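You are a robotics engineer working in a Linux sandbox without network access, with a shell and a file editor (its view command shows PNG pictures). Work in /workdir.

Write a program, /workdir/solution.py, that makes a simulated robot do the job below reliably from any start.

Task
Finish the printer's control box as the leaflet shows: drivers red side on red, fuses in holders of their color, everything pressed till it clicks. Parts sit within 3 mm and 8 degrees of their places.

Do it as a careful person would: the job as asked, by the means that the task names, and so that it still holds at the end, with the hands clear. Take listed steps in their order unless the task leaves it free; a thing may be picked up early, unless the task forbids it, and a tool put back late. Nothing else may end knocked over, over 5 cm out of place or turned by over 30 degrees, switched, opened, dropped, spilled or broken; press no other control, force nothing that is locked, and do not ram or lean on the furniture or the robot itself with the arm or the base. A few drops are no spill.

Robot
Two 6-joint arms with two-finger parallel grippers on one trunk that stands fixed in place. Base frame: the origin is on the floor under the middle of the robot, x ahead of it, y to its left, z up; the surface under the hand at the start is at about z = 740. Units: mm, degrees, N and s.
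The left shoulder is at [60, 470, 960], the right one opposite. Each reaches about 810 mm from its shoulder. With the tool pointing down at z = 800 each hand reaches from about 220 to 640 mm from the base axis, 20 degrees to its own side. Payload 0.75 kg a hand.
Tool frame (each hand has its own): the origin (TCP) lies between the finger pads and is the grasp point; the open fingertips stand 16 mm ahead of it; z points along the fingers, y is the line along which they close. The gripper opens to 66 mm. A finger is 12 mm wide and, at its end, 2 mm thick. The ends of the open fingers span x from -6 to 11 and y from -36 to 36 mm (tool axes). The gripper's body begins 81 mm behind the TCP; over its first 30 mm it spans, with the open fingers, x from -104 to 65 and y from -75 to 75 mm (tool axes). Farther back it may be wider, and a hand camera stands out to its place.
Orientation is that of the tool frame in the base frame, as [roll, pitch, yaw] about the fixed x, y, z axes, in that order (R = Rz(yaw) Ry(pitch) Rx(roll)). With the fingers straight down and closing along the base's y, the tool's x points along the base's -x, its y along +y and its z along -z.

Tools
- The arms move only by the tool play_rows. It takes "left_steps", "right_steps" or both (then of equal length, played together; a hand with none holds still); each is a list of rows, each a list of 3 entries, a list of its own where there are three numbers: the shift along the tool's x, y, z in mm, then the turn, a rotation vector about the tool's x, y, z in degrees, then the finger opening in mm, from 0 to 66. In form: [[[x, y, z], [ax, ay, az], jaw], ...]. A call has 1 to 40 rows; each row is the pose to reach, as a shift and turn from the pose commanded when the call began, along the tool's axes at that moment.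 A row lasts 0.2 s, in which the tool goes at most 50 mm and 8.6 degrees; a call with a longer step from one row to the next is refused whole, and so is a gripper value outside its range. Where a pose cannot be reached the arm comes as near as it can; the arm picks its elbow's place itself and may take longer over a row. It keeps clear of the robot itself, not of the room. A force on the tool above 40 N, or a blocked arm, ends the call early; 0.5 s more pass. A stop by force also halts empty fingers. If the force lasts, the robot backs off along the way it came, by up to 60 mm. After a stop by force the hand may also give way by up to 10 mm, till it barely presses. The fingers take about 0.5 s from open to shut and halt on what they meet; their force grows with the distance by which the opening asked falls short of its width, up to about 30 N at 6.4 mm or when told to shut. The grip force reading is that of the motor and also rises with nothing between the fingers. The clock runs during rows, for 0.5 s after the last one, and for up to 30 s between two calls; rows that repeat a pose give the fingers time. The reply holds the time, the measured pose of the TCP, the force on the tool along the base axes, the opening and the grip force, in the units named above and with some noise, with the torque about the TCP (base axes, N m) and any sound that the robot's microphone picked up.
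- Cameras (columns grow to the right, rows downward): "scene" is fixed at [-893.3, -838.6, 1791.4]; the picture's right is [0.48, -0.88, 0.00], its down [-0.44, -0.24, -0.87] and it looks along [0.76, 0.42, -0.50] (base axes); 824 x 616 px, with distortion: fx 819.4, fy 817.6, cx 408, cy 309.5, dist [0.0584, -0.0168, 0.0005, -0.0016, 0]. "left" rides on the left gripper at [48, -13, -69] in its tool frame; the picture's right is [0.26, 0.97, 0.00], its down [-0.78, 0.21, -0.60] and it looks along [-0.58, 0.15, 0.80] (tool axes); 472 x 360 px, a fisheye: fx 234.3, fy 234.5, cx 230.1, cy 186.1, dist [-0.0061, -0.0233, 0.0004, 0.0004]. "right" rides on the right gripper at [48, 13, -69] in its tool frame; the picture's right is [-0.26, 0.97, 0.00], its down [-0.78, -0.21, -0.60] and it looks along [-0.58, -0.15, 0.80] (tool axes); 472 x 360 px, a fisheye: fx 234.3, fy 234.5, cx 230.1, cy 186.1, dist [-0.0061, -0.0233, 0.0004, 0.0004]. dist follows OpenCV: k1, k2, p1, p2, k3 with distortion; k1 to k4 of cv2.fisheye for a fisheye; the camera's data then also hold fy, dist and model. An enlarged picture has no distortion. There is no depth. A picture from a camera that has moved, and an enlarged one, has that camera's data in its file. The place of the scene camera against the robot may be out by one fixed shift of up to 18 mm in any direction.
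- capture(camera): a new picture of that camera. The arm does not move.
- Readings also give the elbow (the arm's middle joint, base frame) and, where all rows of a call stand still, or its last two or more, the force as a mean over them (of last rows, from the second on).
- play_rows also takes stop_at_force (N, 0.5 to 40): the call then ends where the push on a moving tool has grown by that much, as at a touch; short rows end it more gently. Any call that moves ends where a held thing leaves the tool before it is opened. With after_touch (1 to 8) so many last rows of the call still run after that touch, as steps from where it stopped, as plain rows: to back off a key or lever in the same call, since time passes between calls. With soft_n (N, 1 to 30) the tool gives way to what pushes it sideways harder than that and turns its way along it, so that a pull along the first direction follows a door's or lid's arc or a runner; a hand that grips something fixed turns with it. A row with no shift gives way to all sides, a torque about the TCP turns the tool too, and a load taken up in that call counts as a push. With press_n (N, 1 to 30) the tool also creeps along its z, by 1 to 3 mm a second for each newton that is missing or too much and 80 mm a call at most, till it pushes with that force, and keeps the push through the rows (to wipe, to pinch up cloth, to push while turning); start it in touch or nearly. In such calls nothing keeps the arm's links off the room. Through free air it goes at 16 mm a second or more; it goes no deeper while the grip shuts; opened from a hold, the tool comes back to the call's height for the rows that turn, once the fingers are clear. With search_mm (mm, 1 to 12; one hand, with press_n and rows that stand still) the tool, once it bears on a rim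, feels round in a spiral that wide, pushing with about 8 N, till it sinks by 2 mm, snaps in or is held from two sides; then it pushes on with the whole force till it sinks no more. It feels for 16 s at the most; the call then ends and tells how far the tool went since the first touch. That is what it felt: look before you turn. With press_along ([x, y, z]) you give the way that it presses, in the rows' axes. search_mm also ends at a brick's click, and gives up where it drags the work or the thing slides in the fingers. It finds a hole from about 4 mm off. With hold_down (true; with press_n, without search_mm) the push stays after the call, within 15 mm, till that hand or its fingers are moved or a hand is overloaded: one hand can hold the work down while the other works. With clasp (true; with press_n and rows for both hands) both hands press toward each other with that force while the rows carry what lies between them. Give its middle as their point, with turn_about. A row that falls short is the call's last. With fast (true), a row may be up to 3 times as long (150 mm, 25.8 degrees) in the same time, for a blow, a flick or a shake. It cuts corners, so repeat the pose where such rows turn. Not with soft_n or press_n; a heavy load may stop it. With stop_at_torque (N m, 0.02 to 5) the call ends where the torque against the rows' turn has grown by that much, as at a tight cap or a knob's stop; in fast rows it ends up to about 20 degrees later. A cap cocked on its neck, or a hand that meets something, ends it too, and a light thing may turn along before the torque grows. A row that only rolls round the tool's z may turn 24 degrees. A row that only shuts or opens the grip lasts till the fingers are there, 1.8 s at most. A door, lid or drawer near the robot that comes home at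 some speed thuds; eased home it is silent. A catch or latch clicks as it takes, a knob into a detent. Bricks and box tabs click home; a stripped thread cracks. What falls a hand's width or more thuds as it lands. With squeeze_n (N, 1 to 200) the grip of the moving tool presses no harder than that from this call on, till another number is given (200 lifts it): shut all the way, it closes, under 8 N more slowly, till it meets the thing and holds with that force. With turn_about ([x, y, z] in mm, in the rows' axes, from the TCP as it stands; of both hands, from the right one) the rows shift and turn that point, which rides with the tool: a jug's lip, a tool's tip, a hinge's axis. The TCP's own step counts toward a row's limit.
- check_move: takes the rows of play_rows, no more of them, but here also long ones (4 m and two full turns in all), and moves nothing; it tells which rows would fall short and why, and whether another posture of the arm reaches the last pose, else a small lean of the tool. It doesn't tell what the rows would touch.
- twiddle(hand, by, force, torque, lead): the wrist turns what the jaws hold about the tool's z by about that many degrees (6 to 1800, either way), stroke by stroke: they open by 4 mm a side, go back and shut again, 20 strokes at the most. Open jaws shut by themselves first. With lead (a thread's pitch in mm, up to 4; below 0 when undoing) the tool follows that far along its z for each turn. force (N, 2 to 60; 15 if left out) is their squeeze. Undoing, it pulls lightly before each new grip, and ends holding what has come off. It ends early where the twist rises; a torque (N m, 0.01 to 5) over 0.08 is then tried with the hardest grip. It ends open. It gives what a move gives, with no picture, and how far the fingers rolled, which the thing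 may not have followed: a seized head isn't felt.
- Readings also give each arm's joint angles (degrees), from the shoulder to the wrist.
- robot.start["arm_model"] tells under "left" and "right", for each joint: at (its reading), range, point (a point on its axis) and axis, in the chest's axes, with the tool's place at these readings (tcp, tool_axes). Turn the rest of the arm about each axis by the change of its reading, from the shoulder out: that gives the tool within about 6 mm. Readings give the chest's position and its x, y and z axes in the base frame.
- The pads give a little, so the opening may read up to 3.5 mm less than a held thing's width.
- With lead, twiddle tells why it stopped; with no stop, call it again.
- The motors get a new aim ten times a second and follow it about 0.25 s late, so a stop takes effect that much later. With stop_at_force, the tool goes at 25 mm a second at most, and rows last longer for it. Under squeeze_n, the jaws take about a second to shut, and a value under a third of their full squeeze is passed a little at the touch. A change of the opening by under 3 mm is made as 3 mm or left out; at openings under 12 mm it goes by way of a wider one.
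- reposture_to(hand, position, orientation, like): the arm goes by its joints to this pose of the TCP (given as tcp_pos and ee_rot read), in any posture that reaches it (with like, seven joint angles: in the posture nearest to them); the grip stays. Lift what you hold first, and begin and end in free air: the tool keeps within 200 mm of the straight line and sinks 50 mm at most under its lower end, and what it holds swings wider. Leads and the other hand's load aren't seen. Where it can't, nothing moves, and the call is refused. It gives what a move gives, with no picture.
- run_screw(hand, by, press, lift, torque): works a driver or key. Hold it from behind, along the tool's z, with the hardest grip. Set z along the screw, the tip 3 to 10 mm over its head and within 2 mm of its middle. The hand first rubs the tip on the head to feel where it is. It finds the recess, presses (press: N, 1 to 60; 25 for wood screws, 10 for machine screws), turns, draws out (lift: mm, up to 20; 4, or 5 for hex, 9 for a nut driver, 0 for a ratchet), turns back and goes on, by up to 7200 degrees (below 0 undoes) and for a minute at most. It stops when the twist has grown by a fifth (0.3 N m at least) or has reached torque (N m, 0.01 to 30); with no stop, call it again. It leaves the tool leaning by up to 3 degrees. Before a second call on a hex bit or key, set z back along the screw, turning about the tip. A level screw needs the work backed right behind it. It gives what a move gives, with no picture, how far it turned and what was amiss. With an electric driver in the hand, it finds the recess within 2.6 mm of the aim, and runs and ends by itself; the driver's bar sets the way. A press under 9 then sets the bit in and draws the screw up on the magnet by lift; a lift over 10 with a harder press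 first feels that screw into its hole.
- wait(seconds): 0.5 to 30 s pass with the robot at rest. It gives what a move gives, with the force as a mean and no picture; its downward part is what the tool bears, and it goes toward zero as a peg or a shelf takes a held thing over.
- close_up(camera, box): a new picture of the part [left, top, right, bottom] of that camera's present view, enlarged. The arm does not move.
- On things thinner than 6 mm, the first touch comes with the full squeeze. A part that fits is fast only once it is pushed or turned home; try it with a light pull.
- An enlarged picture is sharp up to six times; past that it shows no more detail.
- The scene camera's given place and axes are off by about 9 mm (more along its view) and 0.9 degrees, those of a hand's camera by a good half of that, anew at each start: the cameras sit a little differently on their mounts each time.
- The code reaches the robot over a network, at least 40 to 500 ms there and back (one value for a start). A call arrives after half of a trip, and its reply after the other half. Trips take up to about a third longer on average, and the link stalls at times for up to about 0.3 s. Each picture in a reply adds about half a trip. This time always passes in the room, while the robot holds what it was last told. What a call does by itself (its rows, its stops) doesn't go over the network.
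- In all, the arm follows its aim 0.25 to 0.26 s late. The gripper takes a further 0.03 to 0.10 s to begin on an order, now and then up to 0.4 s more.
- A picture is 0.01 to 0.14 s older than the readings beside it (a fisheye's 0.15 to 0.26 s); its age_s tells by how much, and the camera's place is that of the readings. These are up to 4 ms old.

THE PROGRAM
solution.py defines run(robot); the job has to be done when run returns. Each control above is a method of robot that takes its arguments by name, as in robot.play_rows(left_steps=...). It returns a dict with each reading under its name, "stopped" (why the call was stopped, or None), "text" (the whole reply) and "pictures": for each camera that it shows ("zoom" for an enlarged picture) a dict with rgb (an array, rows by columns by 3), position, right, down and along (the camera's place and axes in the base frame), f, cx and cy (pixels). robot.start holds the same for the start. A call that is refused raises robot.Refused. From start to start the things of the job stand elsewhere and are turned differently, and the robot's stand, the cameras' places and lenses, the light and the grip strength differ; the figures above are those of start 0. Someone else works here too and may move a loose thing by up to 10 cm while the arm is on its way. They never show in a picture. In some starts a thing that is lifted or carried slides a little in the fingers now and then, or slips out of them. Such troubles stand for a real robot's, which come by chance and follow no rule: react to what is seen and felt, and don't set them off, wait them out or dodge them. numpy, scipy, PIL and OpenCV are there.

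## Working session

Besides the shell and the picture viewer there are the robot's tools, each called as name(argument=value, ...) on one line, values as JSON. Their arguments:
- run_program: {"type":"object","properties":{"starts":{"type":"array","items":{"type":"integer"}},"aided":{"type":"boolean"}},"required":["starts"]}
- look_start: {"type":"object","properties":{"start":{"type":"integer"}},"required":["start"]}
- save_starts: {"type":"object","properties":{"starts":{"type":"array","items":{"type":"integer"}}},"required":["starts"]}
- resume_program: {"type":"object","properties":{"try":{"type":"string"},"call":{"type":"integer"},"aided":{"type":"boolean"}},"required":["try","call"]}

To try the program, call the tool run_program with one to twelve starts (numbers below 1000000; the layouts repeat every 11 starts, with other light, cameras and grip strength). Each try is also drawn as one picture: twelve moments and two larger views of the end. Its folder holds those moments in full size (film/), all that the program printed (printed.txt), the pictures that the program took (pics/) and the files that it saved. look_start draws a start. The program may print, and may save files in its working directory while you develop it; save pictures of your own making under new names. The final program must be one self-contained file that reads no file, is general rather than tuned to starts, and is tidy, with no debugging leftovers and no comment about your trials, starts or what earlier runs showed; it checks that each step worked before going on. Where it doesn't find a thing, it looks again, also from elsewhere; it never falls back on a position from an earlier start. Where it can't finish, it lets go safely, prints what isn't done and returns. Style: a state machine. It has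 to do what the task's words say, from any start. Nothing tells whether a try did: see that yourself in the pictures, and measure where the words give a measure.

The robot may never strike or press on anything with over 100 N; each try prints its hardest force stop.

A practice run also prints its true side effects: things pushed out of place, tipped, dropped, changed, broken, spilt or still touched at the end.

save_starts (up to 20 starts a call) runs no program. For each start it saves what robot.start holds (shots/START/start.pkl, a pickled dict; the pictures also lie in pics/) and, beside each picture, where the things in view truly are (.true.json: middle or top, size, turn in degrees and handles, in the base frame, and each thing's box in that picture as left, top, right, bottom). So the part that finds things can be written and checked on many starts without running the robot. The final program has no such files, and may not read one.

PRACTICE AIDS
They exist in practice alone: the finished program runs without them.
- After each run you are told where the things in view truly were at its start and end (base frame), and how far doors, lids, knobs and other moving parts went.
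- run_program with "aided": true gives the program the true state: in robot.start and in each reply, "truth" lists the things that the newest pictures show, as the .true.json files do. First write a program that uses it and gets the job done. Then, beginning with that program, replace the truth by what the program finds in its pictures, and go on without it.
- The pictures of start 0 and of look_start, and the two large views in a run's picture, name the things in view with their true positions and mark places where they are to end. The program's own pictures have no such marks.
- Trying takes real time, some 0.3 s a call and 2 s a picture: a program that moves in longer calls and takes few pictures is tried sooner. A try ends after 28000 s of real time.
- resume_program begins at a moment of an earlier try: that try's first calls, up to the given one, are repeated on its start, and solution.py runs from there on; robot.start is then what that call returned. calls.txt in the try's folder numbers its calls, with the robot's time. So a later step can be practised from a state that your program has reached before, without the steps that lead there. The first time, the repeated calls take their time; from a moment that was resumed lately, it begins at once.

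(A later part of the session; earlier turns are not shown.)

run_program(starts=[1], aided=true)

```text
start 1: the program ran to its end; ended at 5 s after 11 calls; force stops 0; side effects: none; picture: runs/003_start1/film.png
truly, at the start (base frame, mm): control box middle [394.0, -30.0, 784.0], turned 90.0 degrees; stepper driver middle [464.0, 196.0, 747.0], turned -76.0 degrees; stepper driver middle [473.0, 131.0, 747.0], turned 112.0 degrees; stepper driver middle [674.0, 122.0, 747.0], turned 80.0 degrees; stepper driver middle [533.0, -23.0, 747.0], turned -67.0 degrees; red fuse middle [533.0, -72.0, 743.0], turned -3.0 degrees; yellow fuse middle [295.0, 82.0, 743.0], turned -165.0 degrees; box cover middle [557.0, -237.0, 768.0], turned -174.0 degrees; menu knob middle [536.0, 97.0, 749.0], turned 33.0 degrees; fuse rack middle [647.0, 205.0, 746.0], turned -90.0 degrees
truly, at the end (base frame, mm): control box middle [394.0, -30.0, 784.0], turned 90.0 degrees; stepper driver middle [464.0, 196.0, 747.0], turned -76.0 degrees; stepper driver middle [473.0, 131.0, 747.0], turned 112.0 degrees; stepper driver middle [674.0, 122.0, 747.0], turned 80.0 degrees; stepper driver middle [533.0, -23.0, 747.0], turned -67.0 degrees; red fuse middle [533.0, -72.0, 743.0], turned -3.0 degrees; yellow fuse middle [295.0, 82.0, 743.0], turned -165.0 degrees; box cover middle [557.0, -237.0, 768.0], turned -174.0 degrees; menu knob middle [536.0, 97.0, 749.0], turned 33.0 degrees; fuse rack middle [647.0, 205.0, 746.0], turned -90.0 degrees
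]), 'f': 4590.9, 'cx': -1511.2, 'cy': 443.4, 'age_s': 0.064} 5.60 times; it has an f, cx and cy of its own 1.1480495929718018
[575, 235, 685, 365] (613, 824, 3) {'position': array([  134.1, -1032.3,  1573.6]), 'right': array([ 0.9609, -0.2769,  0.    ]), 'down': array([-0.1548, -0.5373, -0.829 ]), 'along': array([ 0.2295,  0.7966, -0.5592]), 'f': 3863.8, 'cx': -631.1, 'cy': 351.5, 'age_s': 0.104} 4.72 times; it has an f, cx and cy of its own 1.265533685684204
[340, 320, 470, 440] (613, 824, 3) {'position': array([  134.1, -1032.3,  1573.6]), 'right': array([ 0.9609, -0.2769,  0.    ]), 'down': array([-0.1548, -0.5373, -0.829 ]), 'along': array([ 0.2295,  0.7966, -0.5592]), 'f': 4186.2, 'cx': 427.0, 'cy': -53.8, 'age_s': 0.088} 5.11 times; it has an f, cx and cy of its own 1.4664428234100342
[460, 390, 640, 520] (613, 824, 3) {'position': array([  134.1, -1032.3,  1573.6]), 'right': array([ 0.9609, -0.2769,  0.    ]), 'down': array([-0.1548, -0.5373, -0.829 ]), 'along': array([ 0.2295,  0.7966, -0.5592]), 'f': 3765.3, 'cx': -238.4, 'cy': -360.7, 'age_s': 0.062} 4.60 times; it has an f, cx and cy of its own 1.4067518711090088
[470, 270, 550, 330] (613, 824, 3) {'position': array([  134.1, -1032.3,  1573.6]), 'right': array([ 0.9609, -0.2769,  0.    ]), 'down': array([-0.1548, -0.5373, -0.829 ]), 'along': array([ 0.2295,  0.7966, -0.5592]), 'f': 8361.2, 'cx': -628.6, 'cy': 403.8, 'age_s': 0.083} 10.20 times; it has an f, cx and cy of its own 1.202751636505127
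[390, 295, 480, 345] (613, 824, 3) {'position': array([  134.1, -1032.3,  1573.6]), 'right': array([ 0.9609, -0.2769,  0.    ]), 'down': array([-0.1548, -0.5373, -0.829 ]), 'along': array([ 0.2295,  0.7966, -0.5592]), 'f': 7503.7, 'cx': 164.9, 'cy': 210.4, 'age_s': 0.057} 9.16 times; it has an f, cx and cy of its own 1.6203103065490723
[465, 355, 515, 410] (613, 824, 3) {'position': array([  134.1, -1032.3,  1573.6]), 'right': array([ 0.9609, -0.2769,  0.    ]), 'down': array([-0.1548, -0.5373, -0.829 ]), 'along': array([ 0.2295,  0.7966, -0.5592]), 'f': 9121.3, 'cx': -500.2, 'cy': -507.2, 'age_s': 0.098} 11.13 times; it has an f, cx and cy of its own 1.458153247833252
[310, 345, 350, 375] (613, 824, 3) {'position': array([  134.1, -1032.3,  1573.6]), 'right': array([ 0.9609, -0.2769,  0.    ]), 'down': array([-0.1548, -0.5373, -0.829 ]), 'along': array([ 0.2295,  0.7966, -0.5592]), 'f': 12959.9, 'cx': 1643.4, 'cy': -493.2, 'age_s': 0.062} 15.82 times; it has an f, cx and cy of its own 1.478832721710205
```

```bash
cd /workdir; ls -R runs/003_start1 | head -60; cat runs/003_start1/calls.txt; head -c 1500 runs/003_start1/printed.txt
```

```text
runs/003_start1:
calls.txt
film
film.png
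pics
printed.txt
solution.py

runs/003_start1/film:
00_0s.png
01_0s.png
02_0s.png
03_0s.png
04_0s.png
05_0s.png
06_5s.png
07_5s.png
08_5s.png
09_5s.png
10_5s.png
11_5s.png

runs/003_start1/pics:
000_left.json
000_left.png
000_right.json
000_right.png
000_scene.json
000_scene.png
001_zoom.json
001_zoom.png
002_zoom.json
002_zoom.png
003_zoom.json
003_zoom.png
004_zoom.json
004_zoom.png
005_zoom.json
005_zoom.png
006_zoom.json
006_zoom.png
007_zoom.json
007_zoom.png
008_zoom.json
008_zoom.png
009_zoom.json
009_zoom.png
010_zoom.json
010_zoom.png
011_zoom.json
011_zoom.png
1 0.2 s close_up
2 0.6 s close_up
3 1.0 s close_up
4 1.4 s close_up
5 1.9 s close_up
6 2.3 s close_up
7 2.8 s close_up
8 3.2 s close_up
9 3.6 s close_up
10 4.1 s close_up
11 4.5 s close_up
dict_keys(['stopped', 'text', 'time_s', 'left_tcp_pos', 'left_ee_rot', 'left_wrist_force', 'left_torque', 'left_grip_width', 'left_gripper_force', 'left_joint angles', 'left_elbow', 'right_tcp_pos', 'right_ee_rot', 'right_wrist_force', 'right_torque', 'right_grip_width', 'right_gripper_force', 'right_joint angles', 'right_elbow', 'chest position', 'chest axes', 'truth', 'pictures', 'arm_model'])
[{'name': 'control box', 'centre': [394.0, -30.0, 784.0], 'size': [186.0, 126.0, 88.0], 'yaw': 90.0, 'tilt': 0, 'foot_top_z': [740.0, 828.0]}, {'name': 'stepper driver', 'centre': [464.0, 196.0, 747.0], 'size': [16.0, 20.0, 22.0], 'yaw': -76.0, 'tilt': 104, 'foot_top_z': [737.0, 757.0]}, {'name': 'stepper driver', 'centre': [473.0, 131.0, 747.0], 'size': [16.0, 20.0, 22.0], 'yaw': 112.0, 'tilt': 104, 'foot_top_z': [737.0, 757.0]}, {'name': 'stepper driver', 'centre': [674.0, 122.0, 747.0], 'size': [16.0, 20.0, 22.0], 'yaw': 80.0, 'tilt': 104, 'foot_top_z': [737.0, 757.0]}, {'name': 'stepper driver', 'centre': [533.0, -23.0, 747.0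], 'size': [16.0, 20.0, 22.0], 'yaw': -67.0, 'tilt': 104, 'foot_top_z': [737.0, 757.0]}, {'name': 'red fuse', 'centre': [533.0, -72.0, 743.0], 'size': [6.0, 19.0, 19.0], 'yaw': -3.0, 'tilt': 88, 'foot_top_z': [739.0, 746.0]}, {'name': 'yellow fuse', 'centre': [295.0, 82.0, 743.0], 'size': [6.0, 19.0, 19.0], 'yaw': -165.0, 'tilt': 88, 'foot_top_z': [739.0, 746.0]}, {'name': 'box cover', 'centre': [557.0, -237.0, 768.0], 'size': [186.0, 126.0, 56.0], 'yaw': -174
```

View /workdir/runs/003_start1/pics/001_zoom.png

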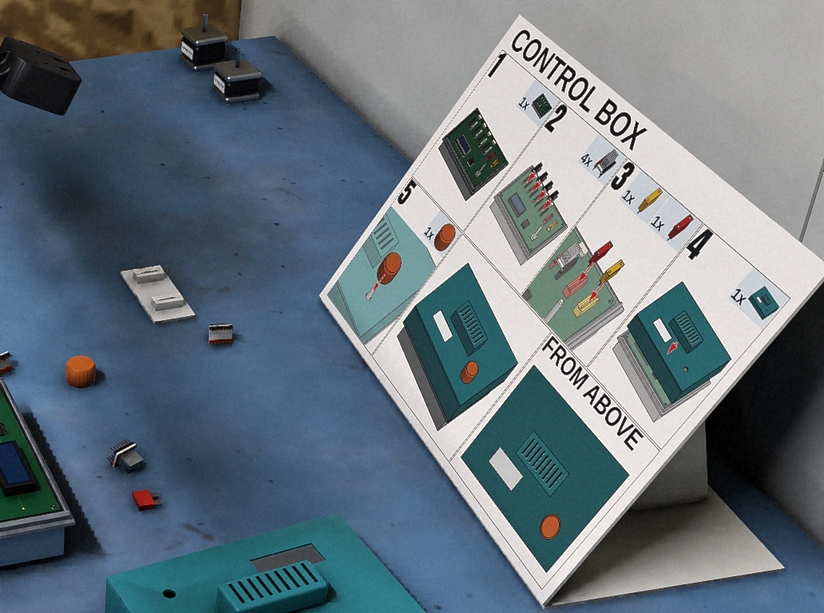

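View /workdir/runs/003_start1/pics/003_zoom.png

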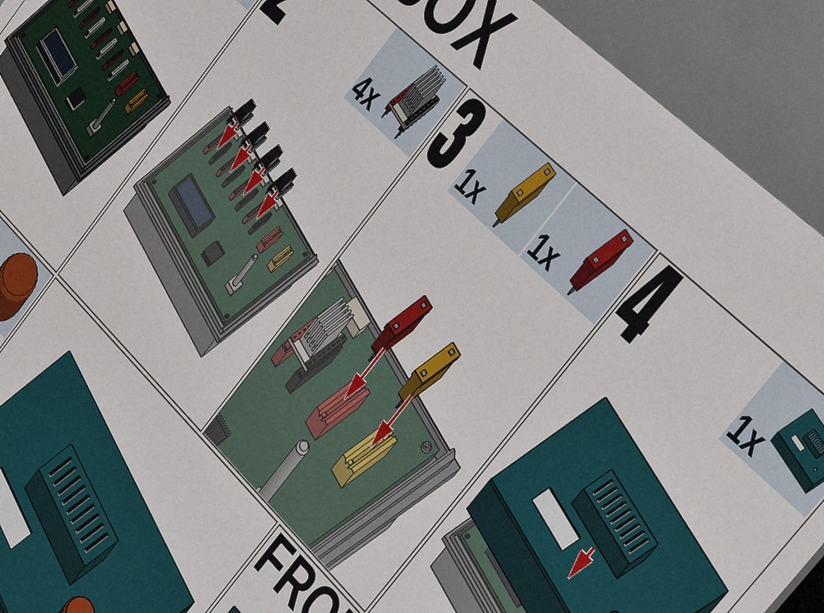

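View /workdir/runs/003_start1/pics/006_zoom.png

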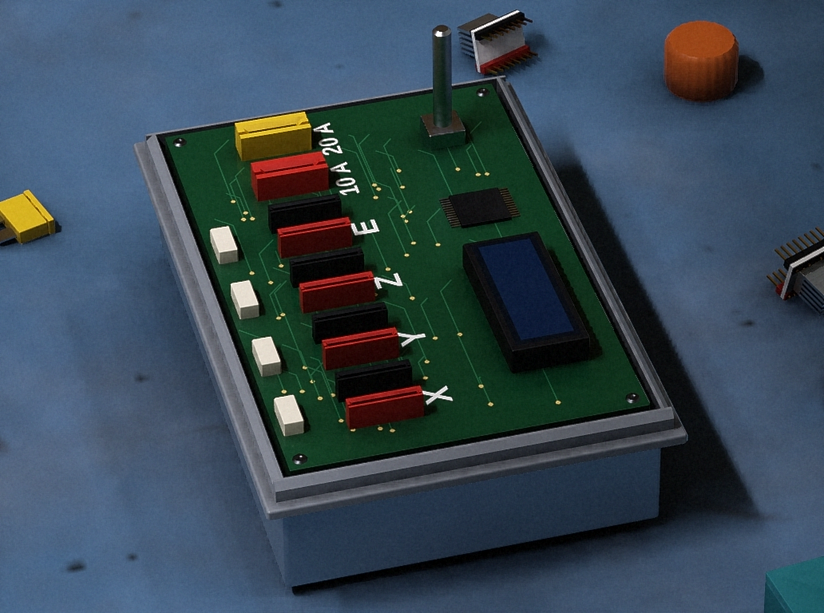

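View /workdir/runs/003_start1/pics/008_zoom.png

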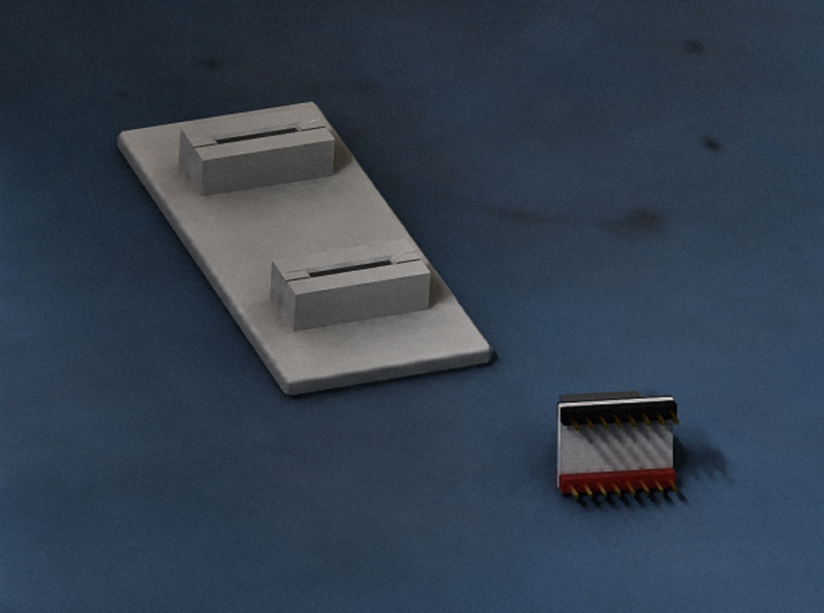

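View /workdir/runs/003_start1/pics/010_zoom.png

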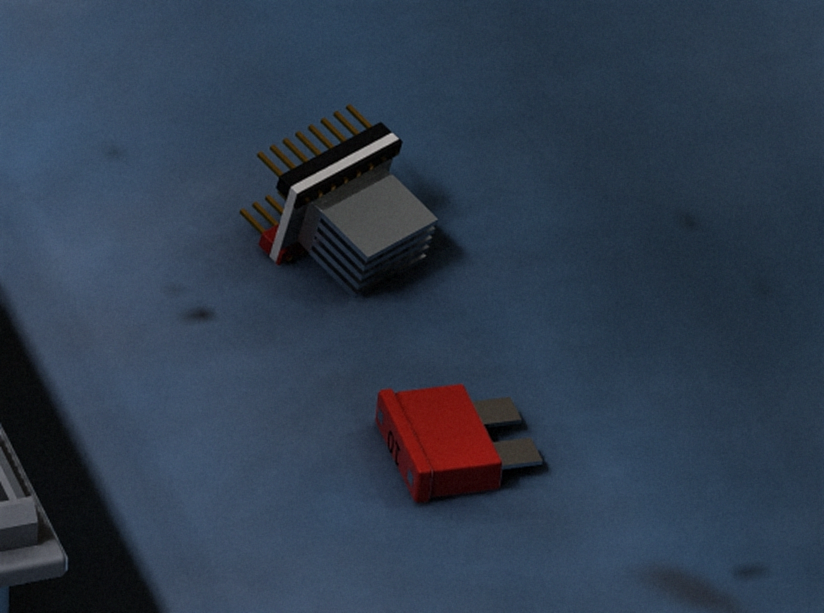

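```bash
mkdir -p /workdir/dev; cd /workdir; cat > dev/base.py <<'E'
import numpy as np, cv2, time, pickle, os
from scipy.spatial.transform import Rotation as Rot
np.set_printoptions(precision=2,suppress=True,linewidth=200)
def rv(v): return Rot.from_rotvec(np.radians(v)).as_matrix()
def vr(R): return np.degrees(Rot.from_matrix(R).as_rotvec())
def T(R=np.eye(3),p=(0,0,0)):
    M=np.eye(4);M[:3,:3]=R;M[:3,3]=p;return M
def inv(M): return T(M[:3,:3].T,-M[:3,:3].T@M[:3,3])
def eul(e): return Rot.from_euler('xyz',e,degrees=True).as_matrix()
def ele(R): return Rot.from_matrix(R).as_euler('xyz',degrees=True)
def down(yaw=0,tilt=0):
    # yaw: heading of tool -x; tilt>0: fingers point toward heading (camera side down)
    return rv([0,0,yaw])@rv([0,-tilt,0])@np.diag([-1.,1,-1])
class Bot:
    def __init__(s,robot):
        s.r=robot;s.last=robot.start;s.log=[]
        s.cmd={h:s.pose(h) for h in('left','right')}
        s.jaw={h:s.last[h+'_grip_width'] for h in('left','right')}
    def pose(s,h): return T(eul(s.last[h+'_ee_rot']),s.last[h+'_tcp_pos'])
    def call(s,name,**k):
        r=getattr(s.r,name)(**k)
        if 'left_tcp_pos' in r: s.last=r
        s.log.append((name,k,r))
        return r
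    def rows(s,h,G,jaw,v=30,w=6,hold=0):
        D=inv(s.cmd[h])@G;p=D[:3,3];a=vr(D[:3,:3])
        n=int(max(1,np.ceil(np.linalg.norm(p)/v),np.ceil(np.linalg.norm(a)/w)))
        R=[[(p*i/n).tolist(),(a*i/n).tolist(),float(jaw)] for i in range(1,n+1)]
        return R+[R[-1]]*hold
    def move(s,h,G,jaw=None,v=30,w=6,hold=0,**k):
        if jaw is not None: s.jaw[h]=jaw
        R=s.rows(h,G,s.jaw[h],v,w,hold)
        r=s.call('play_rows',**{h+'_steps':R},**k)
        s.cmd[h]=G.copy() if not r['stopped'] else s.pose(h)
        if r['stopped']: print('STOP',r['stopped'])
        return r
    def err(s,h,G):
        P=s.pose(h);return np.r_[P[:3,3]-G[:3,3],vr(P[:3,:3]@G[:3,:3].T)]
    def zoom(s,h,c=(230,186),z=3):
        w,hh=(472/z/2,360/z/2) if h!='scene' else (412/z,308/z)
        r=s.call('close_up',camera=h,box=[c[0]-w,c[1]-hh,c[0]+w,c[1]+hh]);return r['pictures']['zoom']
    def save(s,name='log.pkl'): pickle.dump(s.log,open(name,'wb'))
E
cat > solution.py <<'E'
import sys; sys.path.insert(0,'/workdir/dev')
from base import *
def run(robot):
    print(os.getcwd())
    b=Bot(robot)
    b.move('left',T(down(0),[300,300,1000]))
    h='right'
    G=T(down(0),[380,-50,880])
    t=time.time()
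    r=b.move(h,G);print(r['text'],r['pictures'].keys(),time.time()-t);print(b.err(h,G))
    r=b.call('wait',seconds=1);print(r['text'],b.err(h,G))
    r=b.call('capture',camera=h);print(r.keys(),r['text'])
    p=b.zoom(h,z=1.2);print({k:v for k,v in p.items() if k!='rgb'},p['rgb'].shape)
    p=b.zoom(h,c=(230,130),z=3);print({k:v for k,v in p.items() if k!='rgb'},p['rgb'].shape)
    p=b.zoom(h,c=(130,100),z=3);print({k:v for k,v in p.items() if k!='rgb'},p['rgb'].shape)
    for ax in range(3):
        for d in [1,1,1,1,1,1,1,1,-1,-1,-1,-1,-1,-1,-1,-1,-1,-1,-1,-1,1,1,1,1]:
            G[ax,3]+=d;t=time.time()
            r=b.move(h,G);print(ax,G[:3,3],b.pose(h)[:3,3],b.err(h,G),r[h+'_wrist_force'],r[h+'_joint angles'],round(time.time()-t,2))
    b.save()
E
```

```text
(no output)
```

run_program(starts=[1], aided=true)

```text
start 1: the program ran to its end; ended at 80 s after 79 calls; force stops 0; side effects: none; picture: runs/004_start1/film.png
truly, at the start (base frame, mm): control box middle [394.0, -30.0, 784.0], turned 90.0 degrees; stepper driver middle [464.0, 196.0, 747.0], turned -76.0 degrees; stepper driver middle [473.0, 131.0, 747.0], turned 112.0 degrees; stepper driver middle [674.0, 122.0, 747.0], turned 80.0 degrees; stepper driver middle [533.0, -23.0, 747.0], turned -67.0 degrees; red fuse middle [533.0, -72.0, 743.0], turned -3.0 degrees; yellow fuse middle [295.0, 82.0, 743.0], turned -165.0 degrees; box cover middle [557.0, -237.0, 768.0], turned -174.0 degrees; menu knob middle [536.0, 97.0, 749.0], turned 33.0 degrees; fuse rack middle [647.0, 205.0, 746.0], turned -90.0 degrees
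truly, at the end (base frame, mm): control box middle [394.0, -30.0, 784.0], turned 90.0 degrees; stepper driver middle [464.0, 196.0, 747.0], turned -76.0 degrees; stepper driver middle [473.0, 131.0, 747.0], turned 112.0 degrees; stepper driver middle [674.0, 122.0, 747.0], turned 80.0 degrees; stepper driver middle [533.0, -23.0, 747.0], turned -67.0 degrees; red fuse middle [533.0, -72.0, 743.0], turned -3.0 degrees; yellow fuse middle [295.0, 82.0, 743.0], turned -165.0 degrees; box cover middle [557.0, -237.0, 768.0], turned -174.0 degrees; menu knob middle [536.0, 97.0, 749.0], turned 33.0 degrees; fuse rack middle [647.0, 205.0, 746.0], turned -90.0 degrees
7  0.4  0.1] [-0.7, -0.5, -1.5] [52.7, 39.9, 0.0, 64.3, -0.1, 76.6, 52.6] 1.43
2 [380. -50. 887.] [378.7 -51.8 879. ] [-1.3 -1.8 -8.  -0.8  0.5  0.1] [-1.3, -1.9, -3.0] [52.7, 39.9, 0.0, 64.2, -0.1, 76.8, 52.6] 0.68
2 [380. -50. 888.] [379.2 -50.8 881.5] [-0.8 -0.8 -6.5 -0.7  0.4  0.1] [-2.0, -2.1, -2.8] [52.7, 39.9, 0.0, 63.7, -0.1, 77.2, 52.6] 0.64
2 [380. -50. 887.] [379.3 -50.6 881.7] [-0.7 -0.6 -5.3 -0.7  0.4  0.1] [-0.4, -0.5, -2.0] [52.7, 39.9, 0.0, 63.7, -0.1, 77.2, 52.6] 0.65
2 [380. -50. 886.] [379.6 -50.3 881.8] [-0.4 -0.3 -4.2 -0.6  0.3  0.1] [-0.6, -1.2, -0.7] [52.7, 39.9, 0.0, 63.7, -0.1, 77.1, 52.6] 0.89
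2 [380. -50. 885.] [380.  -49.9 881.9] [ 0.   0.1 -3.1 -0.4  0.2  0.1] [3.1, 2.5, -0.5] [52.7, 39.9, 0.0, 63.7, -0.1, 76.9, 52.6] 1.58
2 [380. -50. 884.] [380.5 -49.1 881.7] [ 0.5  0.9 -2.3 -0.2 -0.   0.1] [4.6, 5.8, 0.3] [52.7, 39.9, 0.0, 63.7, 0.0, 76.6, 52.6] 0.79
2 [380. -50. 883.] [380.5 -49.1 881.6] [ 0.5  0.9 -1.4 -0.2 -0.   0.1] [1.5, 1.1, 0.2] [52.7, 39.9, 0.0, 63.7, 0.0, 76.6, 52.6] 0.72
2 [380. -50. 882.] [380.8 -48.7 881.6] [ 0.8  1.3 -0.4 -0.1 -0.1  0.1] [1.8, 2.2, 0.9] [52.7, 39.9, 0.0, 63.7, 0.0, 76.4, 52.6] 0.61
2 [380. -50. 881.] [381.2 -48.5 881.1] [ 1.2  1.5  0.1  0.  -0.1  0.1] [2.9, 2.7, 1.1] [52.7, 39.9, 0.0, 63.9, 0.0, 76.2, 52.6] 0.67
2 [380. -50. 880.] [381.2 -48.5 881. ] [ 1.2  1.5  1.   0.1 -0.1  0.1] [2.2, 2.9, 0.8] [52.7, 39.9, 0.0, 63.9, 0.0, 76.1, 52.6] 0.67
2 [380. -50. 879.] [381.5 -48.1 880.9] [ 1.5  1.9  1.9  0.2 -0.2  0.1] [2.2, 2.6, 0.6] [52.7, 39.9, 0.0, 63.9, 0.0, 76.0, 52.6] 1.32
2 [380. -50. 878.] [381.1 -48.2 879.7] [ 1.1  1.8  1.7  0.2 -0.2  0.1] [1.5, 3.0, -0.1] [52.7, 39.9, 0.0, 64.2, 0.0, 75.7, 52.6] 0.67
2 [380. -50. 877.] [381.2 -48.1 879.6] [ 1.2  1.9  2.6  0.2 -0.3  0.1] [1.3, 0.8, 1.7] [52.7, 39.9, 0.0, 64.2, 0.0, 75.7, 52.6] 0.58
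2 [380. -50. 876.] [381.1 -48.4 878.4] [ 1.1  1.6  2.4  0.2 -0.3  0.1] [2.2, 3.4, 0.7] [52.7, 39.9, 0.0, 64.4, 0.0, 75.4, 52.6] 0.57
2 [380. -50. 877.] [380.8 -48.7 878.2] [ 0.8  1.3  1.2  0.1 -0.2  0.1] [-0.4, -0.5, 0.1] [52.7, 39.9, 0.0, 64.5, 0.0, 75.5, 52.6] 0.67
2 [380. -50. 878.] [380.4 -49.  878.2] [ 0.4  1.   0.2  0.1 -0.2  0.1] [-0.1, -0.1, 0.3] [52.7, 39.9, 0.0, 64.5, 0.0, 75.5, 52.6] 1.38
2 [380. -50. 879.] [380.2 -49.2 878.1] [ 0.2  0.8 -0.9  0.  -0.1  0.1] [-0.3, 1.2, 0.6] [52.7, 39.9, 0.0, 64.5, 0.0, 75.6, 52.6] 0.99
2 [380. -50. 880.] [379.8 -50.  877.8] [-0.2  0.  -2.2 -0.2 -0.   0.1] [-1.9, -2.4, -0.3] [52.7, 39.9, 0.0, 64.5, 0.0, 75.9, 52.6] 0.75
```

```bash
cd /workdir; ls runs/004_start1 runs/004_start1/pics; head -c 7500 runs/004_start1/printed.txt | cut -c1-420; python3 -c "
from PIL import Image
import glob
f=sorted(glob.glob('runs/004_start1/pics/*.png'))[3:]
print(f)
M=Image.new('RGB',(1416,1080))
for i,x in enumerate(f[:4]):
    im=Image.open(x);print(im.size);M.paste(im.resize((708,540),Image.LANCZOS),((i%2)*708,(i//2)*540))
M.save('/tmp/m.png')"
```

```text
runs/004_start1:
calls.txt
film
film.png
log.pkl
pics
printed.txt
solution.py

runs/004_start1/pics:
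000_left.json
000_left.png
000_right.json
000_right.png
000_scene.json
000_scene.png
005_right.json
005_right.png
006_zoom.json
006_zoom.png
007_zoom.json
007_zoom.png
008_zoom.json
008_zoom.png
/workdir/runs/004_start1
time_s: 3.7
left_tcp_pos: [299.9, 297.2, 1000.1]
left_ee_rot: [-179.7, 0.2, 179.9]
left_wrist_force: [4.1, -3.3, 0.0]
left_torque: [-0.07, 0.01, 0.04]
left_grip_width: 66.0
left_gripper_force: 0.0
left_joint angles: [35.7, -10.8, 0.0, 113.6, 0.1, 77.0, 35.5]
left_elbow: [62.0, 469.1, 1265.9]
right_tcp_pos: [377.3, -48.5, 883.1]
right_ee_rot: [-180.0, 0.1, -179.7]
right_wrist_force: [-2.5, -4.1, 1.0]
right_torque: [0.0, 0.06, -0.05]
right_grip_width: 66.0
right_gripper_force: 0.0
right_joint angles: [53.0, 39.2, 0.0, 64.6, -0.1, 76.1, 52.7]
right_elbow: [202.0, -282.1, 1154.9]
right joints allow a turn about the tool's z of: [120.0, -220.0]
chest position: [-0.1, -0.1, 960.0]
chest axes: [[1.0, 0.0, 0.0], [0.0, 1.0, 0.0], [0.0, 0.0, 1.0]] dict_keys([]) 1.262756109237671
[-2.7  1.5  3.1  0.  -0.1  0.3]
time_s: 5.5
left_tcp_pos: [299.8, 297.4, 1000.0]
left_ee_rot: [-179.8, 0.1, -180.0]
left_wrist_force: [3.6, -2.2, -0.3]
left_mean force: [3.28, -3.36, 0.77]
left_torque: [-0.05, 0.0, 0.04]
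left_grip_width: 66.0
left_gripper_force: 0.0
left_joint angles: [35.6, -10.9, 0.0, 113.6, 0.1, 77.0, 35.5]
left_elbow: [62.0, 469.1, 1265.9]
right_tcp_pos: [377.8, -48.1, 883.0]
right_ee_rot: [179.9, 0.2, -179.7]
right_wrist_force: [-3.3, -3.6, 1.1]
right_mean force: [-2.98, -3.59, 0.88]
right_torque: [-0.03, 0.07, -0.02]
right_grip_width: 66.0
right_gripper_force: 0.0
right_joint angles: [53.0, 39.3, 0.0, 64.6, -0.1, 75.9, 52.7]
right_elbow: [202.0, -281.1, 1154.9]
chest position: [-0.1, -0.1, 960.0]
chest axes: [[1.0, 0.0, 0.0], [0.0, 1.0, 0.0], [0.0, 0.0, 1.0]] [-2.2  1.9  3.   0.1 -0.2  0.3]
dict_keys(['stopped', 'text', 'taken', 'truth', 'pictures']) taken
{'position': array([330.1, -35.1, 951.6]), 'right': array([0.25, 0.97, 0.  ]), 'down': array([ 0.77, -0.2 ,  0.6 ]), 'along': array([ 0.58, -0.15, -0.8 ]), 'f': 151.2, 'cx': 236.1, 'cy': 236.0, 'age_s': 0.206} (472, 472, 3)
{'position': array([330.1, -35.1, 951.6]), 'right': array([0.25, 0.97, 0.  ]), 'down': array([ 0.77, -0.2 ,  0.6 ]), 'along': array([ 0.58, -0.15, -0.8 ]), 'f': 612.4, 'cx': 236.0, 'cy': 404.4, 'age_s': 0.19} (472, 472, 3)
{'position': array([330.1, -35.1, 951.6]), 'right': array([0.25, 0.97, 0.  ]), 'down': array([ 0.77, -0.2 ,  0.6 ]), 'along': array([ 0.58, -0.15, -0.8 ]), 'f': 407.7, 'cx': 509.4, 'cy': 466.6, 'age_s': 0.188} (472, 472, 3)
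0 [381. -50. 880.] [378.1 -48.4 881.8] [-2.9  1.6  1.8  0.1 -0.2  0.3] [-6.0, -7.1, -0.7] [53.0, 39.4, 0.0, 64.5, -0.1, 75.9, 52.7] 0.75
0 [382. -50. 880.] [378.7 -48.3 882. ] [-3.3  1.7  2.   0.1 -0.2  0.2] [-5.6, -7.3, -0.8] [53.0, 39.5, 0.0, 64.3, -0.1, 76.0, 52.7] 0.79
0 [383. -50. 880.] [380.3 -48.4 882.5] [-2.7  1.6  2.5  0.1 -0.2  0.1] [-6.3, -8.1, -0.3] [52.8, 39.7, 0.0, 64.0, -0.1, 76.2, 52.7] 0.67
0 [384. -50. 880.] [380.8 -48.3 881.8] [-3.2  1.7  1.8  0.  -0.2  0.2] [-6.0, -6.3, -0.4] [52.8, 39.8, 0.0, 63.8, -0.1, 76.2, 52.6] 0.7
0 [385. -50. 880.] [382.3 -48.4 882.2] [-2.7  1.6  2.2  0.  -0.2  0.2] [-6.1, -7.7, -0.9] [52.7, 40.0, 0.0, 63.5, -0.1, 76.5, 52.5] 1.57
0 [386. -50. 880.] [382.7 -48.7 882.2] [-3.3  1.3  2.2  0.  -0.2  0.1] [-5.6, -6.6, -0.9] [52.6, 40.0, 0.0, 63.3, -0.1, 76.5, 52.4] 0.66
0 [387. -50. 880.] [383.1 -48.7 882.3] [-3.9  1.3  2.3  0.  -0.2  0.1] [-7.1, -7.6, 0.1] [52.6, 40.1, 0.0, 63.2, -0.1, 76.6, 52.4] 0.76
0 [388. -50. 880.] [384.9 -49.2 882.2] [-3.1  0.8  2.2  0.  -0.2  0.1] [-5.9, -7.4, -0.8] [52.4, 40.3, 0.0, 62.9, -0.1, 76.7, 52.2] 0.68
0 [387. -50. 880.] [385.  -49.1 882.2] [-2.   0.9  2.2  0.  -0.2  0.1] [-3.9, -4.8, 0.7] [52.4, 40.3, 0.0, 62.9, -0.1, 76.7, 52.2] 0.76
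0 [386. -50. 880.] [385.1 -49.1 882.1] [-0.9  0.9  2.1  0.  -0.2  0.1] [-3.8, -3.6, -0.6] [52.4, 40.3, 0.0, 62.9, -0.1, 76.7, 52.2] 1.73
0 [385. -50. 880.] [385.4 -48.8 882.1] [ 0.4  1.2  2.1  0.1 -0.2  0.1] [0.5, 2.0, 1.7] [52.4, 40.3, 0.0, 62.9, -0.1, 76.6, 52.2] 0.89
0 [384. -50. 880.] [385.4 -48.8 882. ] [ 1.4  1.2  2.   0.1 -0.2  0.1] [1.3, 1.6, 1.5] [52.4, 40.3, 0.0, 62.9, -0.1, 76.6, 52.2] 0.72
0 [383. -50. 880.] [384.7 -49.6 879.7] [ 1.7  0.4 -0.3 -0.1 -0.1  0.1] [3.0, 4.5, 0.7] [52.4, 40.3, 0.0, 63.3, -0.1, 76.3, 52.2] 0.8
0 [382. -50. 880.] [384.1 -50.3 878.3] [ 2.1 -0.3 -1.7 -0.1 -0.1  0.1] [3.6, 5.0, 0.1] [52.4, 40.3, 0.0, 63.7, -0.1, 76.1, 52.3] 0.82
0 [381. -50. 880.] [383.5 -49.8 878.1] [ 2.5  0.2 -1.9 -0.1 -0.1  0.1] [4.4, 5.4, 0.2] [52.4, 40.3, 0.0, 63.7, -0.1, 76.1, 52.3] 0.71
0 [380. -50. 880.] [382.2 -50.7 876.1] [ 2.2 -0.7 -3.9 -0.3  0.1  0.1] [5.9, 5.7, -0.6] [52.5, 40.3, 0.0, 64.1, -0.1, 76.0, 52.4] 1.53
0 [379. -50. 880.] [382.1 -50.7 876.1] [ 3.1 -0.7 -3.9 -0.3  0.1  0.1] [4.8, 5.7, 0.0] [52.5, 40.3, 0.0, 64.1, -0.1, 76.0, 52.4] 0.71
0 [378. -50. 880.] [380.5 -50.9 874. ] [ 2.5 -0.9 -6.  -0.5  0.2  0.1] [5.1, 7.1, -0.9] [52.6, 40.3, 0.0, 64.5, -0.1, 75.7, 52.5] 0.69
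0 [377. -50. 880.] [379.  -51.6 872.1] [ 2.  -1.6 -7.9 -0.7  0.4  0.1] [6.8, 7.4, -1.0] [52.7, 40.3, 0.0, 65.0, -0.1, 75.6, 52.6] 0.75
0 [376. -50. 880.] [377.5 -51.  872.3] [ 1.5 -1.  -7.7 -0.7  0.4  0.1] [6.0, 7.9, -0.3] [52.9, 40.2, 0.0, 65.1, -0.1, 75.6, 52.7] 0.86
0 [377. -50. 880.] [377.4 -51.1 872.4] [ 0.4 -1.1 -7.6 -0.7  0.4  0.1] [2.4, 2.5, -2.4] [52.9, 40.1, 0.0, 65.1, -0.1, 75.6, 52.7] 0.95
0 [378. -50. 880.] [377.2 -51.2 872.6] [-0.8 -1.2 -7.4 -0.8  0.4  0.1] [-0.3, -0.5, -2.4] [52.9, 40.1, 0.0, 65.1, -0.1, 75.6, 52.7] 1.73
0 [379. -50. 880.] [377.3 -51.2 873. ] [-1.7 -1.2 -7.  -0.7  0.4  0.1] [0.1, 0.2, -2.2] [52.9, 40.1, 0.0, 65.1, -0.1, 75.6, 52.7] 0.94
0 [380. -50. 880.] [378.2 -50.1 875.4] [-1.8 -0.1 -4.6 -0.5  0.2  0.1] [-3.2, -4.6, -1.9] [52.9, 40.1, 0.0, 64.6, -0.1, 75.9, 52.7] 0.75
1 [380. -49. 880.] [378.5 -49.5 876.2] [-1.5 -0.5 -3.8 -0.4  0.2  0.1] [-2.6, -4.5, -1.9] [52.9, 40.1, 0.0, 64.5, -0.1, 75.9, 52.7] 0.66
1 [380. -48. 880.] [378.7 -49.4 876.9] [-1.3 -1.4 -3.1 -0.4  0.2  0.1] [-3.1, -4.6, -2.4] [52.9, 40.1, 0.0, 64.3, -0.1, 76.0, 52.7] 0.69
1 [380. -47. 880.] [379.5 -48.1 879.4] [-0.5 -1.1 -0.6 -0.2 -0.   0.1] [-4.4, -4.9, -0.8] [52.9, 40.1, 0.0, 63.9, -0.1, 76.3, 52.7] 1.57
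1 [380. -46. 880.] [379.7 -47.8 879.8] [-0.3 -1.8 -0.2 -0.1 -0.   0.1] [-4.8, -5.4, -0.3] [52.9, 40.1, 0.0, 63.8, -0.1, 76.3, 52.7] 0.78
1 [380. -45. 880.] [380.8 -46.5 881.7] [ 0.8 -1.5  1.7  0.  -0.1  0.1] [-5.0, -6.5, -0.2] [52.9, 40.2, 0.0, 63.1, -0.1, 76.6, 52.7] 0.75
1 [380. -44. 880.] [380.9 -46.1 881.5] [ 0.9 -2.1  1.5  0.  -0.1  0.1] [-5.8, -7.5, -0.7] [52.9, 40.3, 0.0, 63.0, -0.1, 76.7, 52.7] 0.68
1 [380. -43. 880.] [381.5 -44.9 881.6] [ 1.5 -1.9  1.6  0.  -0.1  0.1] [-4.3, -7.9, -0.4] [52.9, 40.6, 0.0, 62.5, -0.1, 76.9, 52.8] 0.89
1 [380. -42. 880.] [381.4 -43.6 882.3] [ 1.4 -1.6  2.3  0.  -0.1  0.1] [-4.9, -8.2, 0.1] [53.0, 40.8, 0.0, 62.0, -0.1, 77.2, 52.9] 0.84
1 [380. -43. 880.] [381.4 -43.5 882.3] [ 1.4 -0.5  2.3  0.  -0.2  0.1] [-2.6, -4.2, -0.4] [53.0, 40.8, 0.0, 62.0, -0.1, 77.2, 52.9] 1.35
1 [380. -44. 880.] [381.6 -43.2 882.2] [ 1.6  0.8  2.2  0.1 -0.2  0.1] [0.2, 0.9, 0.8] [53.0, 40.8, 0.0, 61.9, -0.1, 77.1, 52.9] 0.68
1 [380. -45. 880.] [380.9 -43.9 879.8] [ 0.9  1.1 -0.2  0.  -0.1  0.1] [3.4, 4.1, 0.0] [53.0, 40.8, 0.0, 62.4, -0.1, 76.8, 52.9] 0.68
1 [380. -46. 880.] [380.3 -44.7 878.4] [ 0.3  1.3 -1.6 -0.2 -0.   0.1] [3.7, 5.0, 0.9] [53.0, 40.8, 0.0, 62.7, -0.1, 76.6, 52.9] 0.66
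1 [380. -47. 880.] [380.2 -44.8 878.2] [ 0.2  2.2 -1.8 -0.2 -0.   0.1] [4.2, 3.8, 0.4] [53.0, 40.8, 0.0, 62.7, -0.1, 76.6, 52.9] 0.7
1 [380. -48. 880.] [379.5 -45.7 876.4] [-0.5  2.3 -3.6 -0.3  0.1  0.1] [4.9, 6.8, -0.6] [53.0, 40.8, 0.0, 63.1,
['runs/004_start1/pics/005_right.png', 'runs/004_start1/pics/006_zoom.png', 'runs/004_start1/pics/007_zoom.png', 'runs/004_start1/pics/008_zoom.png']
(472, 360)
(472, 472)
(472, 472)
(472, 472)
```

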